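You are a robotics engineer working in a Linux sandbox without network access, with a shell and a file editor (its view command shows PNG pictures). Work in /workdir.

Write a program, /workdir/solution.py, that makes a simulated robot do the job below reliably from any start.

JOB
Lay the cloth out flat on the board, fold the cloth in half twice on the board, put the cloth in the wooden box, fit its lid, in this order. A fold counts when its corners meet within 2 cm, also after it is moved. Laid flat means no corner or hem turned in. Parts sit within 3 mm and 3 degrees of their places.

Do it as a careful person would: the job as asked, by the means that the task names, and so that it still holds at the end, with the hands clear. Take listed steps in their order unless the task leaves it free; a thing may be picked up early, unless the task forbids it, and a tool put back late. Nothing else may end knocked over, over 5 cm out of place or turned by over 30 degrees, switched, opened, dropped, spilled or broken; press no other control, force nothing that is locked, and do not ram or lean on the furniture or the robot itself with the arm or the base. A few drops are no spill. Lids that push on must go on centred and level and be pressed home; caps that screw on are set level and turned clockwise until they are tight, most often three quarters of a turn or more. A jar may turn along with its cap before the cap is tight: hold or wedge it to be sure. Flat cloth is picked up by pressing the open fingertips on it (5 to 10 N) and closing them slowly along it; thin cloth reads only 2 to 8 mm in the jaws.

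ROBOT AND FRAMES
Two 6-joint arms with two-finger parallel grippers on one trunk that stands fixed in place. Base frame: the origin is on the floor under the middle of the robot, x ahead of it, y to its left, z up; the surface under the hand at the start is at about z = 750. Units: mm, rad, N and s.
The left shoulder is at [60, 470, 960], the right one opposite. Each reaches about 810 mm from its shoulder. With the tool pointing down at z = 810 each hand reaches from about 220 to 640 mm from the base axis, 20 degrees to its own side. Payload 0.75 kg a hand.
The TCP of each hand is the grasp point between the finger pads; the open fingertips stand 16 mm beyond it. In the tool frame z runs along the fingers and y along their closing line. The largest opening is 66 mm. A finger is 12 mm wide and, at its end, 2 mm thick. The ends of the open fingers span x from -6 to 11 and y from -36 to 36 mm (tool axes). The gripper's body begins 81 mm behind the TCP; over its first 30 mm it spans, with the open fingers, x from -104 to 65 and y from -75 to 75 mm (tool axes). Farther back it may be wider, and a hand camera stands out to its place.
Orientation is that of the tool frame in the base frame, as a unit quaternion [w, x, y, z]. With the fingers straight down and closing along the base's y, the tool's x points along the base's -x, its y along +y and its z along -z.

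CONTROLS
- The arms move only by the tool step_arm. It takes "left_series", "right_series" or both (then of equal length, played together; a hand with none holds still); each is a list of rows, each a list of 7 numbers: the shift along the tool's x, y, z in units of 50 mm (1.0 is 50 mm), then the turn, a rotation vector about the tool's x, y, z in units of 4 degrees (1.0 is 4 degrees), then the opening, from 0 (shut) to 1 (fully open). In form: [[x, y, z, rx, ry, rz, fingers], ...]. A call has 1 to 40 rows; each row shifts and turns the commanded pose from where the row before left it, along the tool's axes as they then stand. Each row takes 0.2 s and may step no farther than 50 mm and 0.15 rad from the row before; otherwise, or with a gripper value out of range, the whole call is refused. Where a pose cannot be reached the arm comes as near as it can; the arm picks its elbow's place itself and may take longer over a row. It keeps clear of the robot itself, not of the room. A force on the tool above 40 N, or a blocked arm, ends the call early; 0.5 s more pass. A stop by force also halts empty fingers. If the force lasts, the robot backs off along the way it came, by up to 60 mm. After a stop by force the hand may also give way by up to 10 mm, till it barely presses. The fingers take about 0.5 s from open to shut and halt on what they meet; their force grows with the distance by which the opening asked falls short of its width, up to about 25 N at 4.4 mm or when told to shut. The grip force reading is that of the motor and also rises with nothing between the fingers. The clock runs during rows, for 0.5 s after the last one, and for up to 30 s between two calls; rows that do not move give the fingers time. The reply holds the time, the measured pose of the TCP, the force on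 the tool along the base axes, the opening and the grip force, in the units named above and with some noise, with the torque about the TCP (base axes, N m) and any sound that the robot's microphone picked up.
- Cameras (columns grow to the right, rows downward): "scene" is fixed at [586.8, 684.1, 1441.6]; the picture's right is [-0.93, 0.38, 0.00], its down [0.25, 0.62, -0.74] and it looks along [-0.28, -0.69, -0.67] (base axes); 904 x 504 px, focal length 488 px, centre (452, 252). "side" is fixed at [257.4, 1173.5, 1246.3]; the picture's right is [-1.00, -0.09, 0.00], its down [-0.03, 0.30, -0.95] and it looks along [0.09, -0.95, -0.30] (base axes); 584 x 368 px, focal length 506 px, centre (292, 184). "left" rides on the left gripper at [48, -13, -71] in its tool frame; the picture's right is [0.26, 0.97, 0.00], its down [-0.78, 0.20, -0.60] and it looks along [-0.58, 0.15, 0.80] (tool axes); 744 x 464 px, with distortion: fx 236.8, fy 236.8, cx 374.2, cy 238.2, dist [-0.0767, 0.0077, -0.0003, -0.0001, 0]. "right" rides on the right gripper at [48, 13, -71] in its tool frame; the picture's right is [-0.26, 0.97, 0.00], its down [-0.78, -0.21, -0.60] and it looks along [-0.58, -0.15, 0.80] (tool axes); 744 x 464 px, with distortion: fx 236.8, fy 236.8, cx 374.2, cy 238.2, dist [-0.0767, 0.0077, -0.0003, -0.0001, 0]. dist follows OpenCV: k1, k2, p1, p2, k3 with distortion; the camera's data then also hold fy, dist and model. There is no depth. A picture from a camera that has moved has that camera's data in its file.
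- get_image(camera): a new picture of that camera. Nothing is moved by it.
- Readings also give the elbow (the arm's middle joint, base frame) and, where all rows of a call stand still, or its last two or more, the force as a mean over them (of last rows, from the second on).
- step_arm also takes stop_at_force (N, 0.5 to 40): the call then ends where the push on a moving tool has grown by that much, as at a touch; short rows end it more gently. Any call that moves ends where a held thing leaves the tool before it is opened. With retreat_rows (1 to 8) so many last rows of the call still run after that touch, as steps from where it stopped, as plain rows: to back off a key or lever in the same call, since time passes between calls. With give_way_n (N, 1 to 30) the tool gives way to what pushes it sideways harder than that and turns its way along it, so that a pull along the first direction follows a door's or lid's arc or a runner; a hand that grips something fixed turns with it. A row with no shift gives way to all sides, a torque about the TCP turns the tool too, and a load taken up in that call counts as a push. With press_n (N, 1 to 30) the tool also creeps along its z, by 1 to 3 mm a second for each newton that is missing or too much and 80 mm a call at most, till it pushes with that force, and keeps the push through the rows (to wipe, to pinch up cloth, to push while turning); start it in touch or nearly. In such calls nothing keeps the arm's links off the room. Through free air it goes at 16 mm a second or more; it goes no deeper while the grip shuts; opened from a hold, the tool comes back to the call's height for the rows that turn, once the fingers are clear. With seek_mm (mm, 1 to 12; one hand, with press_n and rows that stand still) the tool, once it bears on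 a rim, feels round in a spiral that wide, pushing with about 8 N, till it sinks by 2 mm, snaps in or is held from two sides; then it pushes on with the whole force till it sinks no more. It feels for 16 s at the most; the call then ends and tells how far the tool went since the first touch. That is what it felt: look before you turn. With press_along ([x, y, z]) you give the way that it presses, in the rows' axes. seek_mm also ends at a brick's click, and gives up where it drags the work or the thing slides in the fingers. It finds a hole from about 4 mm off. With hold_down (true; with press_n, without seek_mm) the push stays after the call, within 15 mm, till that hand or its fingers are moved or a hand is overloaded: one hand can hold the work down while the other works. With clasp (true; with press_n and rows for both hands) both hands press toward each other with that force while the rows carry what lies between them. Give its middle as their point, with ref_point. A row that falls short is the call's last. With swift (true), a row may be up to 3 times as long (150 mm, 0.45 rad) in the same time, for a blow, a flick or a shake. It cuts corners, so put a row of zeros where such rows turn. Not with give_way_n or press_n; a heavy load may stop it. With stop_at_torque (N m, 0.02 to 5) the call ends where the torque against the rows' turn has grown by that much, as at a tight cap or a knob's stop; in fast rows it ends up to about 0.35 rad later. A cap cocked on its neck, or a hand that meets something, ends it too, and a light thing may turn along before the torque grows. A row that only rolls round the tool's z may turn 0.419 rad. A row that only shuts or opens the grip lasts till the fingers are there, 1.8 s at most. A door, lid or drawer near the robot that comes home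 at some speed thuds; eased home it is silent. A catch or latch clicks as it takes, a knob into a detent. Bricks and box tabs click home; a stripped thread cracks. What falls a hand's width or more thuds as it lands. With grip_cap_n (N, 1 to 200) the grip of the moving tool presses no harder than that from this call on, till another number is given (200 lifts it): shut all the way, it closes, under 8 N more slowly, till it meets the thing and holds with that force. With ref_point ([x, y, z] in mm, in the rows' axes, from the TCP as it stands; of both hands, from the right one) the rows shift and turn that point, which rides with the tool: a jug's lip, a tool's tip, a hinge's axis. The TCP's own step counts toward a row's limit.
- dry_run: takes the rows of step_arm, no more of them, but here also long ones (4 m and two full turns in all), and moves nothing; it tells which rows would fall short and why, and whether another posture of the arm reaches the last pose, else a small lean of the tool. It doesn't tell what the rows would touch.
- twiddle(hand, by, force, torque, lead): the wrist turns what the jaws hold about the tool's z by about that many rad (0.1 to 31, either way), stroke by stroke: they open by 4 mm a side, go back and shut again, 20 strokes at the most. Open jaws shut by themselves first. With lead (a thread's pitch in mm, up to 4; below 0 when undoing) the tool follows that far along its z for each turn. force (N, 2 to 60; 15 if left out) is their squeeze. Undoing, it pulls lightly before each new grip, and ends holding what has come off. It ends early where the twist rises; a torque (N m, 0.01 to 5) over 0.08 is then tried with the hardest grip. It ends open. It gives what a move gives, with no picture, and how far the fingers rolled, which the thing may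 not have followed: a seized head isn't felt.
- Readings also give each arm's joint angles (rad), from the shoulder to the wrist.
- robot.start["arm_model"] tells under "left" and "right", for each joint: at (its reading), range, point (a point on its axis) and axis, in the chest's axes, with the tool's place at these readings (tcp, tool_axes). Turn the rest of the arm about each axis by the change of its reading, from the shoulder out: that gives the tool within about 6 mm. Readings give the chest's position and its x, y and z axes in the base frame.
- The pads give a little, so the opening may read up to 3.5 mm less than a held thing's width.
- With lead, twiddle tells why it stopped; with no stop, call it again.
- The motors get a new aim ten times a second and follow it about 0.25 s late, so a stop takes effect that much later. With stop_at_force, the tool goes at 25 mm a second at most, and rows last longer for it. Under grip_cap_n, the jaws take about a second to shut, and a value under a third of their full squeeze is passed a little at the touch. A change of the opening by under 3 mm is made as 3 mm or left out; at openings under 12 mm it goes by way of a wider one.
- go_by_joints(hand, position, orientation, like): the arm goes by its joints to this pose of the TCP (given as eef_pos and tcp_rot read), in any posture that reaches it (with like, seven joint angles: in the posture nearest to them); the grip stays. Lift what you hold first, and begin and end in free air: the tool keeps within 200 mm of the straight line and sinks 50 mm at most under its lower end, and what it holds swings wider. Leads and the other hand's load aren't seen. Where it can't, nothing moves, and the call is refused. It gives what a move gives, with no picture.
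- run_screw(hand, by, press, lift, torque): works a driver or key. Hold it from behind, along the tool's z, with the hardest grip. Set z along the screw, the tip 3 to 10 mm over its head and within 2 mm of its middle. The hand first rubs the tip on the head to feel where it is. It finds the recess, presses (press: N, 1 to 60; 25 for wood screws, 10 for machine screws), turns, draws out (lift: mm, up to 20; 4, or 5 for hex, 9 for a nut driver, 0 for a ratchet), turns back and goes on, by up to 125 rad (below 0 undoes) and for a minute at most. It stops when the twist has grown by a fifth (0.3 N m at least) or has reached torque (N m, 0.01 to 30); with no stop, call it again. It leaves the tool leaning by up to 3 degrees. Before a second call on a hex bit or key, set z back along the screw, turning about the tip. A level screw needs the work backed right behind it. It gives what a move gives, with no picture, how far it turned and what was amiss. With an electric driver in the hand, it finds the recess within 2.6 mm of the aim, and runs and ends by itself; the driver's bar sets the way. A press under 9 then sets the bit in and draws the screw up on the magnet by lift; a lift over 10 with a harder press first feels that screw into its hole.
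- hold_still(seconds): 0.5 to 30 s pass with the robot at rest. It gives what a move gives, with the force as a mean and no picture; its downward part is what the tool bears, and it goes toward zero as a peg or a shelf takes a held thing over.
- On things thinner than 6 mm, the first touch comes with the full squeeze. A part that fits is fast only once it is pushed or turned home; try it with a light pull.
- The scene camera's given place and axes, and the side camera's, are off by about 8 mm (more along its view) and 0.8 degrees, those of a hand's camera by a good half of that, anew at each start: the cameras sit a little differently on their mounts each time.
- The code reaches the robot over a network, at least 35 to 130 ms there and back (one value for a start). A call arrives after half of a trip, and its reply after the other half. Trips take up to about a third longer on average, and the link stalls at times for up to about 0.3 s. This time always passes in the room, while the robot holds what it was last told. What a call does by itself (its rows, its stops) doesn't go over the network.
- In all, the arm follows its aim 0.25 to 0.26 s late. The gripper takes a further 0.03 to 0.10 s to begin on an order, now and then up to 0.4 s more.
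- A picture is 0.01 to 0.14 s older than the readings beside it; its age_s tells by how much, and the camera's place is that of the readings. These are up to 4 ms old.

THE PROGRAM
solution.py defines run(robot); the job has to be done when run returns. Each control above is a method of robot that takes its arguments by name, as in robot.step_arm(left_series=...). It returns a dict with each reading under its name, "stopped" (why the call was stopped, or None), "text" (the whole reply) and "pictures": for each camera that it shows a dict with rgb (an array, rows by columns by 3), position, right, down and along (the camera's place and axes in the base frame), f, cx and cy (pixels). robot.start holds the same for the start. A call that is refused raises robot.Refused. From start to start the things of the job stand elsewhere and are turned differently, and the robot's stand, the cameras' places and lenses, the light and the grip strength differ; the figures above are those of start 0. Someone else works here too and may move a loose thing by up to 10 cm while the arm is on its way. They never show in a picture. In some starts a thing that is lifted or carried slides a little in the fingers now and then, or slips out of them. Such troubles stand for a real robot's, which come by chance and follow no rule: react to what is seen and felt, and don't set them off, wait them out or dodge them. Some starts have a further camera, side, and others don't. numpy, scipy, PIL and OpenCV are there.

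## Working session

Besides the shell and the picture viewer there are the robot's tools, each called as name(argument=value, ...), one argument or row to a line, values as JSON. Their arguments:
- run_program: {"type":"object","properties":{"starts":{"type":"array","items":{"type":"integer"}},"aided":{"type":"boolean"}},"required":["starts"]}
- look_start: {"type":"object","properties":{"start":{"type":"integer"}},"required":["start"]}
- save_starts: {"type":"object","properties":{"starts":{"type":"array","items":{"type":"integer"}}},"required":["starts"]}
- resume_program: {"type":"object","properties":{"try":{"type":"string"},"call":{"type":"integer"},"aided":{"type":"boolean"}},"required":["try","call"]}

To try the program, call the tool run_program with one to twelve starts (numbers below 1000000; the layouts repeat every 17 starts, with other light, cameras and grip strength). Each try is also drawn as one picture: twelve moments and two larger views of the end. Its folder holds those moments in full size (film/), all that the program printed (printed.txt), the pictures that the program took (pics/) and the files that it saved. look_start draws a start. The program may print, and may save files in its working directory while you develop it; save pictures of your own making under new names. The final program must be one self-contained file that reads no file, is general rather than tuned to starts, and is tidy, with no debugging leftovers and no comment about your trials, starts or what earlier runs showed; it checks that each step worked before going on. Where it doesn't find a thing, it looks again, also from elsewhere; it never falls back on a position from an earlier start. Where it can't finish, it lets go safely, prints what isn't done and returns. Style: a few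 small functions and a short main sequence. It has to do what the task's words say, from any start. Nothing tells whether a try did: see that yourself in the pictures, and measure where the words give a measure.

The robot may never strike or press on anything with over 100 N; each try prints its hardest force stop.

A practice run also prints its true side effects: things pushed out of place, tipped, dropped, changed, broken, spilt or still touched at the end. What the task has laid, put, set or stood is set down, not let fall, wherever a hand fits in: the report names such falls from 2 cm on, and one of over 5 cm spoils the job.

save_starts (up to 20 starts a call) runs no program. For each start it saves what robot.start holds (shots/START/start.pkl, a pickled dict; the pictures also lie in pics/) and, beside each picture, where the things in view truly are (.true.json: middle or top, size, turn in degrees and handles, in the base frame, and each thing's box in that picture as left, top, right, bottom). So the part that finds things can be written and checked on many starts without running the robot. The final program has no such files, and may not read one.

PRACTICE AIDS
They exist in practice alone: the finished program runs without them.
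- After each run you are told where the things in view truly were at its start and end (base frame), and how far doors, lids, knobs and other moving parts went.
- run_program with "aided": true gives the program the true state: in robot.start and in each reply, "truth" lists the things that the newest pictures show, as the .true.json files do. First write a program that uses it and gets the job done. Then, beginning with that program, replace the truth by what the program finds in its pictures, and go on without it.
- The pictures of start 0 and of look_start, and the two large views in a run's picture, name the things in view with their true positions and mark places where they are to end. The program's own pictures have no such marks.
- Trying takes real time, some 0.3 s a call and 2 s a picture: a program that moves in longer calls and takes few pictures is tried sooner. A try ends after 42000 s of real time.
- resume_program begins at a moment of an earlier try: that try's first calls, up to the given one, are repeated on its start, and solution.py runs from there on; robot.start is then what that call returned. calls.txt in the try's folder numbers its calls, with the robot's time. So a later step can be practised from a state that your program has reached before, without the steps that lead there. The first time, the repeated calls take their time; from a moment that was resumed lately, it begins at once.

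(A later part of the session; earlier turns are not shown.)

```bash
cd /workdir && cat src/d_rig.py src/e_sight.py
```

```text
# ---------------------------------------------------------------- moving

class Rig:
    """The robot: moves both arms together and takes pictures."""

    def __init__(self, robot):
        self.robot = robot
        self.arms = self.left, self.right = [Arm(name, robot.start) for name in ("left", "right")]
        self.scene_error, self.board = np.zeros(6), None

    def picture(self, camera):
        return developed(self.robot.get_image(camera=camera)["pictures"][camera])

    def scene(self, picture=None):
        picture = picture or self.picture("scene")
        return View(picture, picture["position"] + self.scene_error[:3],
                    turn(self.scene_error[3:]) @ camera_axes(picture))

    def look(self, arm):
        return arm.view(self.picture(arm.name))

    def read(self, reading):
        for arm in (self.left, self.right):
            arm.read(reading)
        return reading["stopped"]

    def anchor(self, arm):
        """Rows count from the commanded pose: make that the pose at which the hand stands."""
        arm.aim = arm.joints + arm.lag(arm.joints, 0)
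        tip, rot = arm.forward(arm.aim)
        like = np.insert(arm.aim * np.where([1, 0, 0, 1, 0, 1], -arm.side, 1), 2, 0)
        try:
            self.read(self.robot.go_by_joints(
                hand=arm.name, position=(tip - rot[:, 2] * FINGER).tolist(), like=like.tolist(),
                orientation=np.roll(Rotation.from_matrix(rot).as_quat(), 1).tolist()))
        except self.robot.Refused as refusal:
            print("going on from the pose as read:", refusal)

    def move(self, paths, speed=220.0, tries=3, **options):
        """Take each hand along its steps, all in time with each other."""
        loaded = [arm for arm in paths if arm.holding and all(not step.opening for step in paths[arm])]
        for arm, steps in paths.items():
            if any(step.tip is not None and np.isnan(arm.solve(*step[:2])).any() for step in steps):
                raise Trouble(f"the way is out of the {arm.name} hand's reach")
            if arm.aim is None:
                self.anchor(arm)
        rows = {arm: [] for arm in paths}
        for steps in zip_longest(*paths.values(), fillvalue=Step()):
            count = max(arm.rows_needed(step, speed) for arm, step in zip(paths, steps))
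            for arm, step in zip(paths, steps):
                rows[arm] += arm.rows_to(step, count)
        for first in range(0, len(rows[arm]), 40):
            series = {arm.name + "_series": rows[arm][first:first + 40] for arm in paths}
            stopped = self.read(self.robot.step_arm(**series, **options))
            if stopped:
                break
        if not stopped and not options and any(abs(arm.planned - arm.joints).max() > 3 * DEG for arm in paths):
            stopped = "a hand fell short"
        if stopped or options:
            for arm in paths:
                arm.aim, arm.goal = None, Step(*arm.pose())
        if not all(arm.holding for arm in loaded):
            raise Trouble("a hand lost its hold")
        if stopped:
            # The stop for a lost load also comes when only a loose layer of cloth leaves the fingers.
            if tries == 1 or not ("left the tool" in stopped or "fell short" in stopped):
                raise Trouble(stopped)
            passed = np.argmin([length(step.tip - arm.goal.tip) for step in paths[arm] if step.tip is not None] or 0)
            self.move({arm: steps[passed:] for arm, steps in paths.items()}, speed, tries - 1)

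    def carry(self, *targets, speed=200.0, **options):
        """Take the hands through these targets as if a bar joined them."""
        arms = list(targets[0])
        paths = {arm: [] for arm in arms}
        for start, end in zip([{arm: arm.goal for arm in arms}, *targets], targets):
            tips = np.array([[target[arm].tip for arm in arms] for target in (start, end)])
            middles = tips.mean(1)
            spokes = tips - middles[:, None]
            swing = wrap(bearing(spokes[1, 0]) - bearing(spokes[0, 0]))
            for share in np.linspace(0, 1, int(length(tips[1] - tips[0]).max() / 60) + 2)[1:]:
                for arm, first, last in zip(arms, *spokes):
                    spoke = turn(UP * swing * share) @ mix(first, turn(-UP * swing) @ last, share)
                    rot = start[arm].rot @ turn(turn_between(start[arm].rot, end[arm].rot) * share)
                    paths[arm].append(arm.step_to(mix(*middles, share) + spoke, rot))
        self.move(paths, speed, **options)

    def press(self, holds, force, openings, slide=0.0, **options):
        """Press down while the fingers go through these openings; open hands slide apart by so much a row."""
        series = {arm.name + "_series": [
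            [0, slide / 50 * arm.side * np.sign(hold.rot[1, 1] * opening), 0, 0, 0, 0, min(opening, hold.opening or 1)]
            for opening in openings] for arm, hold in holds.items()}
        along = -np.mean([arm.pose()[1][2] for arm in holds], 0)
        stopped = self.read(self.robot.step_arm(**series, press_n=force, press_along=along.tolist(), **options))
        for arm, rows in zip(holds, series.values()):
            arm.aim, arm.goal, arm.opening = None, Step(*arm.pose()), rows[-1][6]
        return stopped

    def feel_board(self, arms):
        """Correct the height of hands whose fingertips are pressed on the board."""
        for arm in arms:
            if off_centre(self.board, arm.goal.tip) < BOARD / 2 - 20:
                arm.error[8] += np.clip(self.board.centre[2] + 1.5 - arm.goal.tip[2], -5, 5) / 2

    def rise(self, arm):
        """A step straight up, clear of what stands on the table."""
        return arm.step_to(arm.goal.tip + UP * max(self.board.centre[2] + 120 - arm.goal.tip[2], 0), arm.goal.rot)

    def park(self, arms):
        """Take these hands out of the way, each to its own side."""
        if arms:
            self.move({arm: [self.rise(arm), arm.step_to(arm.shoulder + [300, 60 * arm.side, 70], pointing(0))]
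                       for arm in arms})

    def grip(self, arms, opening):
        self.move({arm: [Step(opening=opening)] for arm in arms})


def calibrate(rig):
    """Find the board, and fit the errors of the arms and cameras to its edges seen from many sides."""
    scene = rig.picture("scene")
    score, rough = find_square(rig.scene(scene), np.array([400.0, -150.0, 746.0]), 850, BOARD)
    if score < .7:
        raise Trouble("the board is not in view")
    rough = Square(rough.centre, wrap(rough.yaw + 20 * DEG, QUARTER) - 20 * DEG)
    rig.arms = [arm for arm in rig.arms if length(rough.centre - arm.shoulder) < 900]
    shots = []
    for ahead, out, up, yaw, lean in ((-60, 230, 260, 30, -10), (-90, 190, 150, -10, -5), (0, 330, 230, 85, 5),
                                      (90, 270, 190, 130, 5), (40, 200, 290, 80, -5)):
        rig.move({arm: [arm.step_to(place_on(rough, ahead, out * arm.side, up),
                                    pointing(rough.yaw - yaw * DEG * arm.side, lean * DEG), 1.0), Step(), Step()]
                  for arm in rig.arms})
        shots += [(arm, rig.picture(arm.name), arm.joints) for arm in rig.arms]

    def finger_ends(arm):
        picture, joints = next(shot[1:] for shot in shots if shot[0] is arm)
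        tip, rot = arm.pose(joints)
        return arm.view(picture, joints).pixels(tip + np.array([[8, -33.4, 0], [8, 33.4, 0]]) @ rot.T)

    def finger_misses():
        return 2 * np.ravel([finger_ends(arm) - seen for arm, seen in ends.items() if seen is not None])

    def model(x):
        rig.board = Square(rough.centre + x[:3] * 25, rough.yaw + x[3] * 3 * DEG)
        rig.scene_error = x[4:10] * np.repeat([10, .8 * DEG], 3)
        for arm, error in zip(rig.arms, x[10:].reshape(len(rig.arms), -1)):
            arm.error = error * Arm.SPREAD
        views = [rig.scene(scene)] + [arm.view(picture, joints) for arm, picture, joints in shots]
        return [(view, *slab_outline(rig.board, BOARD, BOARD_HEIGHT, view.place)) for view in views]

    ends = {arm: fingertip_pixels([arm.view(*shot[1:]) for shot in shots if shot[0] is arm], finger_ends(arm))
            for arm in rig.arms}
    x, agreeing = fit_outlines(model, 10 + len(Arm.SPREAD) * len(rig.arms), (45, 25, 10, 4), finger_misses)
    model(x)
    if agreeing < 25 * len(shots):
        raise Trouble("the cameras do not agree on the board")


# ---------------------------------------------------------------- seeing the cloth

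class Cloth:
    """The cloth as seen from above: a level grid with its footprint."""

    PITCH = 2.0

    def __init__(self, views, around, board, half=300):
        self.points = ground(np.r_[around[:2], board.centre[2] + 2], 0, half, self.PITCH)
        shown = np.array([view.shows(self.points) for view in views])
        colours = np.array([view.colours(view.pixels(self.points)) for view in views])
        pale = np.array([self.pale(view, seen, board) for view, seen in zip(views, colours)])
        allowed = (self.points[..., 0] > 150) | (abs(self.points[..., 1]) > 680)
        allowed &= (abs((self.points - board.centre) @ turn(UP * board.yaw)) < (280, 590, 9)).all(-1)
        parts = ndimage.label(ndimage.binary_opening(
            (pale | ~shown).all(0) & pale.any(0) & allowed, np.ones((3, 3))))[0]
        largest = parts == np.bincount(parts.ravel(), minlength=2)[1:].argmax() + 1
        self.mask = ndimage.binary_fill_holes(ndimage.binary_closing(largest, np.ones((3, 3))))
        self.whole = ndimage.binary_erosion(shown.any(0), iterations=3)[self.mask].all()
        self.cells = self.points[self.mask]
        self.share = len(self.cells) * (self.PITCH / CLOTH) ** 2

    @staticmethod
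    def pale(view, colours, board):
        """Which colours are neither blue like the table nor as dark or as yellow as the board."""
        brown = view.colours(view.pixels(ground(*board, BOARD / 2 - 6, 6)))
        brown = brown[(warmth(brown) > .33) & (brown[..., 0] > np.maximum(1.17 * brown[..., 1], 70))]
        _, board_green, board_blue = np.median(brown, 0) if len(brown) > 200 else (130, 100, 75)
        green, blue = colours[..., 1], colours[..., 2]
        warm = warmth(colours) > -.12
        bright = blue > np.maximum(1.25 * board_blue, .58 * ndimage.maximum_filter(blue * warm, 7))
        return ndimage.binary_closing(warm & bright & (green / blue < .96 * board_green / board_blue))

    def at(self, layer, points):
        cells = (np.asarray(points) - self.points[0, 0])[..., :2] / self.PITCH
        return ndimage.map_coordinates(layer.astype(float), np.moveaxis(cells, -1, 0), order=1)

    def corner(self, first, second):
        """Where the edges meet that face these two ways."""
        inner = self.cells[(self.cells @ (first + second)).argmax()] - 32 * (first + second)
        steps, band = np.arange(.5, 60)[:, None, None], np.arange(-20, 21, 4)[:, None]
        return inner + sum(way * np.median(self.at(self.mask, inner + steps * way + band * other).sum(0))
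                           for way, other in permutations((first, second)))

    def frame(self, near):
        """The rectangle around the cloth: its middle, its yaw nearest to near, and its two sizes."""
        middle, sizes, angle = cv2.minAreaRect(self.cells[:, :2].astype(np.float32))
        quarters = round((near - angle * DEG) / QUARTER)
        return np.r_[middle, self.cells[0, 2]], angle * DEG + quarters * QUARTER, np.roll(sizes, quarters)

    def outer_corners(self, near):
        """The corners of the cloth as a rectangle: far left, near left, near right and far right."""
        way, across, _ = turn(UP * self.frame(near)[1]).T
        return np.array([self.corner(way * out, across * side) for out, side in ((1, 1), (-1, 1), (-1, -1), (1, -1))])

    def tip(self, toward):
        """The tip of the outline that comes nearest to a place."""
        place = self.cells[length(self.cells - toward).argmin()]
        return Corner(place, bearing(self.cells[length(self.cells - place) < 45].mean(0) - place))

    def square_corners(self):
        """The places where the outline is most like a right angle, the best first."""
        line = np.arange(-21, 70, self.PITCH)
        wedge, found = np.float32(np.minimum.outer(line, line) > 0), []
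        for yaw in np.arange(0, 360, 4) * DEG:
            points = ground(self.cells.mean(0), yaw, 300, self.PITCH)
            misfit = cv2.matchTemplate(np.float32(self.at(self.mask, points)), wedge, cv2.TM_SQDIFF) / wedge.size
            found += [Corner(points[i + 10:i + 12, j + 10:j + 12].mean((0, 1)), yaw + QUARTER / 2, misfit[i, j])
                      for i, j in np.argwhere((misfit == ndimage.minimum_filter(misfit, 31)) & (misfit < .14))]
        found.sort(key=lambda corner: corner.misfit)
        return [corner for k, corner in enumerate(found)
                if all(length(corner.place - better.place) > 50 for better in found[:k])]


def lookout(arm, centre):
    """A pose from which this hand's camera sees the surroundings of centre, clear of the fingers."""
    for back, off in product(range(190, 600, 50), (90, 75, 60, 45)):
        yaw, lean = -arm.side * off * DEG, np.arctan2(back + 160, 440) - 22 * DEG
        tip, rot = centre - heading(yaw) * back + UP * 370, pointing(yaw, lean) @ turn(UP * arm.side * 10 * DEG)
        if arm.reaches(tip, rot):
            return Step(tip, rot, 1.0)
    raise Trouble(f"the {arm.name} hand cannot look at {np.round(centre)}")


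def survey(rig, centre):
    """Lift the hands and take a picture of centre with each of them."""
    if any(arm.holding for arm in rig.arms):
        let_go(rig)
    rig.move({arm: [rig.rise(arm), lookout(arm, centre), Step()] for arm in rig.arms})
    return [rig.look(arm) for arm in rig.arms]


def find_cloth(rig, expected):
    """Look for the cloth where it is expected, then all along the table."""
    for centre in (expected, *(place_on(rig.board, 0, left) for left in (0, 360, -250))):
        for _ in range(2):
            cloth = Cloth(survey(rig, centre), centre, rig.board)
            if cloth.share < .07:
                break
            if cloth.whole:
                return cloth
            centre = cloth.cells.mean(0)
        else:
            return cloth
    raise Trouble("the cloth is not in view")
```

```bash
cd /workdir && cat src/f_cloth.py src/g_fold.py
```

```text
# ---------------------------------------------------------------- spreading the cloth

def work_place(rig, ahead=32, aside=28):
    """A place at most so far from the middle of the board, drawn toward where both hands reach best."""
    toward = (np.array([420.0, 0, 0]) - rig.board.centre) @ turn(UP * rig.board.yaw)
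    return place_on(rig.board, np.clip(toward[0], -ahead, ahead), np.clip(toward[1], -aside, aside))


def apart(holds):
    """Whether two hands at these poses keep off each other."""
    (first, first_rot, _), (second, second_rot, _) = holds.values()
    way = heading(bearing(second - first))
    body = np.vstack([Arm.BODY, [(side * 45, 0, -HAND) for side in (1, -1)]])
    return (body @ first_rot.T @ way).max() - (body @ second_rot.T @ way).min() + 20 < length(second - first)


def pinch(rig, holds, force=7, slide=0.0):
    """Press the open fingertips down and close them slowly on the cloth. Gives where they were pressed."""
    if not all(holds.values()):
        raise Trouble("the cloth is out of reach")
    rig.park([arm for arm in rig.arms if arm not in holds and not arm.holding])
    rig.move({arm: [arm.step_to(hold.tip + UP * 110, *hold[1:])] for arm, hold in holds.items()}, tries=1)
    pressed = {}
    for tilt in (0, 1.5 * DEG, -1.5 * DEG):
        rig.move({arm: [Step(hold.tip + UP * up, hold.rot @ turn(X * tilt)) for up in (50, 20, 7)]
                  for arm, hold in holds.items()}, 130)
        rig.press(holds, force, [1.0] * 8)
        rig.feel_board(holds)
        pressed.update({arm: Step(arm.goal.tip, hold.rot) for arm, hold in holds.items()})
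        widest = max(hold.opening for hold in holds.values())
        stopped = rig.press(holds, force, [*np.arange(widest - .06, .17, -.06), 0.0, 0.0], slide, grip_cap_n=22)
        for squeeze in (23, 24):
            if stopped or min(arm.squeeze for arm in holds) < 12:
                stopped = rig.press(holds, min(force, 8), [0.0] * 3, grip_cap_n=squeeze)
        holds = {arm: Step(*hold[:2], min(hold.opening + .12, 1)) for arm, hold in holds.items() if not arm.holding}
        if not holds:
            return pressed
        rig.move({arm: [arm.step_to(arm.goal.tip + UP * 30, hold.rot), Step(opening=hold.opening)]
                  for arm, hold in holds.items()})
    raise Trouble("the fingers did not catch the cloth")


def let_go(rig):
    """Lower cloth that hangs in the hands to the board, and open them."""
    loaded = {arm: arm.goal for arm in rig.arms if arm.holding}
    if any(step.tip[2] > rig.board.centre[2] + 40 for step in loaded.values()):
        middle = np.mean([step.tip for step in loaded.values()], 0)
        ends = {arm: Step(work_place(rig) + np.clip(step.tip - middle, -140, 140) * (X + Y), step.rot)
                for arm, step in loaded.items()}
        with suppress(Trouble):
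            rig.park([arm for arm in rig.arms if arm not in loaded])
            rig.carry({arm: rig.rise(arm) for arm in loaded}, shifted(ends, UP * 150), shifted(ends, UP * 20))
    rig.grip(rig.arms, 1.0)


def lay_down(rig, ends, way, drop):
    """Trail the hanging cloth onto the board along way, till the hands are at ends."""
    path = [shifted(ends, (UP * up - way * back) * drop) for back, up in (
        (1.2, 1.1), (1.18, 1.0), (.97, .88), (.54, .54), (.28, .18), (.17, .04), (0, 0))]
    rig.carry(path[0])
    rig.carry(*path[1:], speed=160)


def tip_hold(arm, tip):
    """A pose with the fingers astride a tip, or as nearly so as the arm reaches; or None."""
    place = tip.place + heading(tip.inward) * 21
    outward = bearing(place - arm.shoulder)
    facing = outward + wrap(tip.inward - outward, np.pi)
    return arm.level_step(place, facing, 1.0, 20) or arm.level_step(place, facing, .8, 90)


def corner_hold(arm, corner, way, across=17):
    """A pose with both fingers on a corner, closing along the hem that runs most nearly this way; or None."""
    other, hem = sorted((heading(corner.inward + sign * QUARTER / 2) for sign in (1, -1)), key=way.dot)
    tip = corner.place + hem * 37 + other * across
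    outward = bearing(tip - arm.shoulder) / 2
    return arm.level_step(tip, outward + wrap(bearing(other) - outward, np.pi), .73, 20)


def turned(hold, tip, angle):
    """The pose of a hold, moved to tip and turned by this angle, or as far as suits the wrist."""
    return Step(tip, pointing(np.clip(wrap(bearing(hold.rot[:, 1]) - QUARTER) + angle, -1.6, 1.6)))


def trail(rig, arm, hold, angle):
    """Hang the cloth from this hand and trail its lower end onto the board. Gives what the other hand sees."""
    other, way = rig.arms[arm is rig.left], Y * arm.side
    middle = np.array([375.0, rig.board.centre[1] / 2, rig.board.centre[2]])
    end = turned(hold, middle + way * 210 + UP * 110, angle)
    start = middle * UP + [350, -165 * arm.side, 445]
    rig.grip([other], 1.0)
    rig.park([other])
    rig.carry({arm: Step(mix(arm.goal.tip, start, np.array([.2, .2, .7])), arm.goal.rot)}, {arm: Step(start, end.rot)})
    rig.carry({arm: end}, speed=130)
    rig.move({other: [lookout(other, middle - way * 100), Step()]})
    cloth = Cloth([rig.look(other)], middle - way * 120, rig.board, 200)
    if cloth.share < .01:
        raise Trouble("the cloth does not hang free")
    return cloth


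def draw_taut(rig, holds):
    """Draw the hands apart high over the board till the cloth holds them back. Gives its length between them."""
    for span in range(270, 400, 16):
        rig.carry({arm: Step(work_place(rig) + Y * arm.side * span / 2 + UP * 330, hold.rot)
                   for arm, hold in holds.items()})
        reached = length(rig.left.pose()[0] - rig.right.pose()[0])
        if reached < span - 11:
            break
    return reached - 13


def first_tip(rig, cloth):
    """A hand and the squarest tip of the crumpled cloth that it reaches, or else the one nearest to the board."""
    places = [corner.place for corner in cloth.square_corners() if corner.place[1] > rig.board.centre[1] - BOARD / 2]
    for tip in map(cloth.tip, [*places, cloth.cells.mean(0) + Y * 500, work_place(rig)]):
        for arm in sorted(rig.arms, key=lambda arm: -arm.side * tip.place[1]):
            if tip_hold(arm, tip):
                return arm, tip
    raise Trouble("the cloth is out of reach")


def opposite_corners(rig, cloth):
    """Pass the cloth from hand to hand by its lowest tip, till it hangs at full length and trails an open corner.

    Gives both corners by hand, the held one last, and the hold on that.
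    """
    arm, tip = first_tip(rig, cloth)
    for count in range(5):
        other, way, hold = rig.arms[arm is rig.left], Y * arm.side, tip_hold(arm, tip)
        pinch(rig, {arm: hold})
        SAY('pinched', arm.name, arm.width, np.sort(length(rig.robot.corners() - arm.goal.tip))[:2].round(), length(rig.robot.corners() - arm.goal.tip).argmin())
        for twist in (0, .8, 1.6, 2.4):
            cloth = trail(rig, arm, hold, wrap(bearing(-way) - tip.inward) + twist * arm.side)
            lowest = cloth.tip(arm.goal.tip - way * 2000)
            SAY('trailed', round((arm.goal.tip - lowest.place) @ way), np.sort(length(rig.robot.corners() - lowest.place))[:2].round(), [(round(t.inward / DEG), round(float(t.misfit), 3), round(length(t.place - lowest.place))) for t in cloth.square_corners()])
            if not count or (arm.goal.tip - lowest.place) @ way < 280:
                break
            for corner in cloth.square_corners():
                if corner.misfit < .055 and length(corner.place - lowest.place) < 25 and heading(corner.inward) @ way > .8:
                    return {other: corner, arm: tip}, hold
        arm, tip = other, lowest
    raise Trouble("no corner of the cloth comes free")


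def open_up(rig, cloth):
    """Lay the crumpled cloth down in one fold, from a corner to the hem beside the opposite one.

    That leaves both ends of a hem uncovered.
    """
    corners, hold = opposite_corners(rig, cloth)
    arm, holder = corners
    holds = {arm: corner_hold(arm, corners[arm], X, 100), holder: hold}
    pinch(rig, {arm: holds[arm]})
    SAY('pinched hem', arm.name, arm.width, np.sort(length(rig.robot.corners() - arm.goal.tip))[:2].round())

    def ends(span):
        middle = work_place(rig) * (Y + UP) + [285, -40 * arm.side, 14]
        return {hand: turned(hold, middle + Y * hand.side * span / 2, wrap(-hand.side * QUARTER - corners[hand].inward))
                for hand, hold in holds.items()}

    span = draw_taut(rig, ends(0))
    SAY('span', round(span))
    lay_down(rig, ends(span), -X, 250)
    rig.grip(holds, 1.0)


def hem_holds(rig, cloth):
    """Holds on both ends of one hem that lies uncovered, and the length that it lacks; or None."""
    def rating(pair):
        return sum(corner.misfit + .03 * np.cos(corner.inward) for corner in pair)

    corners = [corner for corner in cloth.square_corners() if corner.misfit < .08]
    for left, right in sorted(permutations(corners, 2), key=rating):
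        hem = left.place - right.place
        way, angles = hem / length(hem), wrap(np.array([right.inward, left.inward + np.pi]) - bearing(hem))
        if 265 < length(hem) < 335 and way[1] > -.1 and angles.prod() < 0 and abs(abs(angles) - .8).max() < .45:
            holds = {rig.left: corner_hold(rig.left, left, -way), rig.right: corner_hold(rig.right, right, way)}
            if all(holds.values()) and apart(holds):
                return holds, CLOTH - length(hem)
    return None


def lay_flat(rig, cloth, holds, lack):
    """Hang the cloth by both ends of a hem, trail it onto the board and draw the pinched ridges out."""
    hem = holds[rig.left].tip - holds[rig.right].tip
    way, across, _ = turn(UP * rig.board.yaw).T
    way = way * np.sign(np.cross(hem, cloth.cells.mean(0) - holds[rig.right].tip)[2])
    pinch(rig, holds, slide=-2.0)
    span = length(rig.left.goal.tip - rig.right.goal.tip) + lack - 6
    SAY('pinched pair', [(a.width, np.sort(length(rig.robot.corners() - a.goal.tip))[:2].round()) for a in holds], round(lack), round(span), int(way[0] > 0))
    ends = {arm: turned(hold, work_place(rig) - X * 6 + way * 138 + across * arm.side * span / 2 + UP * 8,
                        bearing(across) - bearing(hem)) for arm, hold in holds.items()}
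    rig.carry(shifted(holds, UP * 200 + (cloth.cells.mean(0) - holds[rig.right].tip - hem / 2) / 2))
    lay_down(rig, ends, way, 285)
    rig.press(ends, 3, [0.0] * 6 + [*np.linspace(.2, .6, 7)], slide=4.0)


def stroke(rig, corners, height):
    """Sweep the shut fingers at this height from inside the cloth out over these corners."""
    ends = {arm: arm.level_step(corner.place - heading(corner.inward) * 10, -arm.side * 20 * DEG, .1, 40)
            for arm, corner in corners.items()}
    if all(ends.values()):
        rig.move({arm: [rig.rise(arm)] for arm in corners})
        for speed, path in ((220, ((80, 110), (80, 30))), (60, ((80, height), (40, height), (0, height), (0, 40)))):
            rig.move({arm: [arm.step_to(end.tip + heading(corners[arm].inward) * inside + UP * up, *end[1:])
                            for inside, up in path] for arm, end in ends.items()}, speed)


def lies_flat(cloth, board):
    """Whether the cloth is a full square with four sharp corners, all on the board."""
    corners = cloth.outer_corners(board.yaw)
    sides = length(corners - np.roll(corners, 1, 0))
    blunt = max(length(cloth.cells - corner).min() for corner in corners)
    SAY('flat?', round(cloth.share, 2), sides.round(), round(blunt, 1), int(off_centre(board, corners).max()), [round(float(c.misfit), 3) for c in cloth.square_corners()[:5]])
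    return cloth.share > .95 and sides.min() > CLOTH - 15 and blunt < 9 and off_centre(board, corners).max() < BOARD / 2 - 4


def spread(rig):
    """Open the cloth up and lay it down till it lies flat on the board."""
    place = place_on(rig.board, 0, 300)
    for _ in range(P['rounds']):
        with recovering(rig):
            cloth, place = find_cloth(rig, place), work_place(rig)
            if lies_flat(cloth, rig.board):
                return cloth
            hem = hem_holds(rig, cloth)
            if hem:
                lay_flat(rig, cloth, *hem)
            else:
                open_up(rig, cloth)
    raise Trouble("the cloth does not come to lie flat")


@contextmanager
def recovering(rig):
    """Report trouble, let go safely and carry on."""
    try:
        yield
    except (Trouble, rig.robot.Refused) as trouble:
        SAY('TROUBLE', [arm.width for arm in rig.arms])
        print(trouble)
        with suppress(Trouble, rig.robot.Refused):
            let_go(rig)


# ---------------------------------------------------------------- folding

def take_edge(rig, cloth, out, bite, insets, lean, opening, force):
    """Pinch both ends of the far (out 1) or the near (out -1) edge, a finger of each hand beside the cloth."""
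    way, across, _ = turn(UP * cloth.frame(rig.board.yaw)[1]).T
    holds = {}
    for arm, inset in zip(rig.arms, insets):
        side = across * arm.side
        tip = cloth.corner(way * out, side) - way * out * bite - side * inset
        holds[arm] = arm.level_step(tip, bearing(-side), opening, least=lean)
    if not all(holds.values()):
        raise Trouble("the edge of the cloth is out of reach")
    pressed = pinch(rig, holds, force)
    rig.robot.both(('pinched', [pressed[arm].tip - holds[arm].tip for arm in holds]))
    return holds, {arm: (pressed[arm].tip - hold.tip) * (X + Y) for arm, hold in holds.items()}, way, across


def lower_corner(rig, arm, way):
    """The near corner of the cloth's lower half, as the camera of the hand that carries the upper half sees it."""
    side = np.cross(UP, way) * arm.side
    part = Cloth([rig.look(arm)], arm.goal.tip - way * 118, rig.board, 100)
    if part.share < .01:
        raise Trouble("the lower half of the cloth is not in view")
    SAY('lower', part.corner(-way, side))
    return Corner(part.corner(-way, side), bearing(way - side))


def first_fold(rig, cloth):
    """Hang the cloth by its near edge, lay its lower half down and bring the edge back over that."""
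    holds, drift, way, across = take_edge(rig, cloth, -1, 14, (14, 14), 9, .66, 8)
    span = length(rig.left.goal.tip - rig.right.goal.tip)
    middle = {arm: Step(work_place(rig) + across * arm.side * span / 2, hold.rot) for arm, hold in holds.items()}
    rig.carry(shifted(holds, UP * 120), shifted(middle, UP * 324 - way * 160))
    rig.carry(*(shifted(middle, way * ahead + UP * up) for ahead, up in (
        (-145, 284), (-60, 250), (20, 200), (90, 140), (150, 75), (110, 85), (60, 92), (-15, 68))), speed=130)
    lower = {arm: lower_corner(rig, arm, way) for arm in holds}
    ends = {arm: Step(lower[arm].place - across * arm.side * 14 + drift[arm], hold.rot) for arm, hold in holds.items()}
    rig.carry(*(shifted(ends, way * short + UP * up) for short, up in ((46, 40), (29, 20), (26, 10))), speed=60)
    rig.robot.both('laid')
    rig.grip(holds, 1.0)
    rig.robot.both('open')
    stroke(rig, lower, 5)


def slide_strip(rig, cloth, goal):
    """Press on both ends of the folded cloth and slide it to goal, with the fold on the left."""
    middle, yaw, sizes = cloth.frame(rig.board.yaw)
    yaw += QUARTER * (sizes[0] > sizes[1])

    goal = goal + (goal - middle) * min(18 / length(goal - middle), 1)

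    def ends(centre, yaw, up):
        return {arm: Step(centre + turn(UP * yaw) @ [0, arm.side * 112, up], pointing(yaw + facing, lean * DEG))
                for arm, facing, lean in zip(rig.arms, (-QUARTER, 0), (5, 20))}

    rig.move({arm: [arm.step_to(*step[:2], 1.0)] for arm, step in ends(middle, yaw, 110).items()})
    rig.carry(ends(middle, yaw, 16), speed=130)
    rig.press(ends(middle, yaw, 0), 6, [1.0] * 10)
    rig.carry(*(ends(mix(middle, goal, min(share * 2.5, 1)), mix(yaw, QUARTER, share), 2)
                for share in (.2, .4, .6, .8, 1)), speed=60, press_n=6)


def crease(rig, cloth):
    """Press the first fold flat, so that its two layers keep together."""
    way, across, _ = turn(UP * cloth.frame(rig.board.yaw)[1]).T
    near, far = (cloth.corner(way * out, across) - across * 6 for out in (-1, 1))
    rig.park([rig.right])
    rig.move({rig.left: [rig.left.step_to(mix(near, far, share) + UP * up, pointing(bearing(-across), 15 * DEG), 1.0)
                         for share in (.135, .237, .446, .554, .763, .865) for up in (45, 15, -9, -9, 45)]}, 150)


def second_fold(rig, cloth):
    """Carry the far end of the strip over to its near end, and smooth the corners down."""
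    holds, drift, way, across = take_edge(rig, cloth, 1, 18, (20, 14), 30, .72, 12)
    rig.carry(*(shifted(holds, UP * up - way * back) for back, up in ((30, 35), (72, 75), (127, 90), (185, 65))),
              speed=120)
    end = lower_corner(rig, rig.right, way).place + across * 14 + drift[rig.right] * (Y - X)
    ends = shifted(holds, end - holds[rig.right].tip)
    rig.carry(shifted(ends, way * 46 + UP * 28), speed=120)
    rig.robot.both('laid')
    rig.grip(holds, 1.0)
    rig.carry(shifted(ends, way * 46 + UP * 70))
    rig.robot.both('open')
    rig.grip(holds, .1)
    rig.carry(*(shifted(ends, way * short + UP * up) for short, up in (
        (75, 70), (75, 13), (30, 11), (-12, 8), (-12, 35), (10, 35), (10, 14))), speed=60)
    rig.robot.both('stroked')
    rig.press(holds, 6, [.1] * 8)
```

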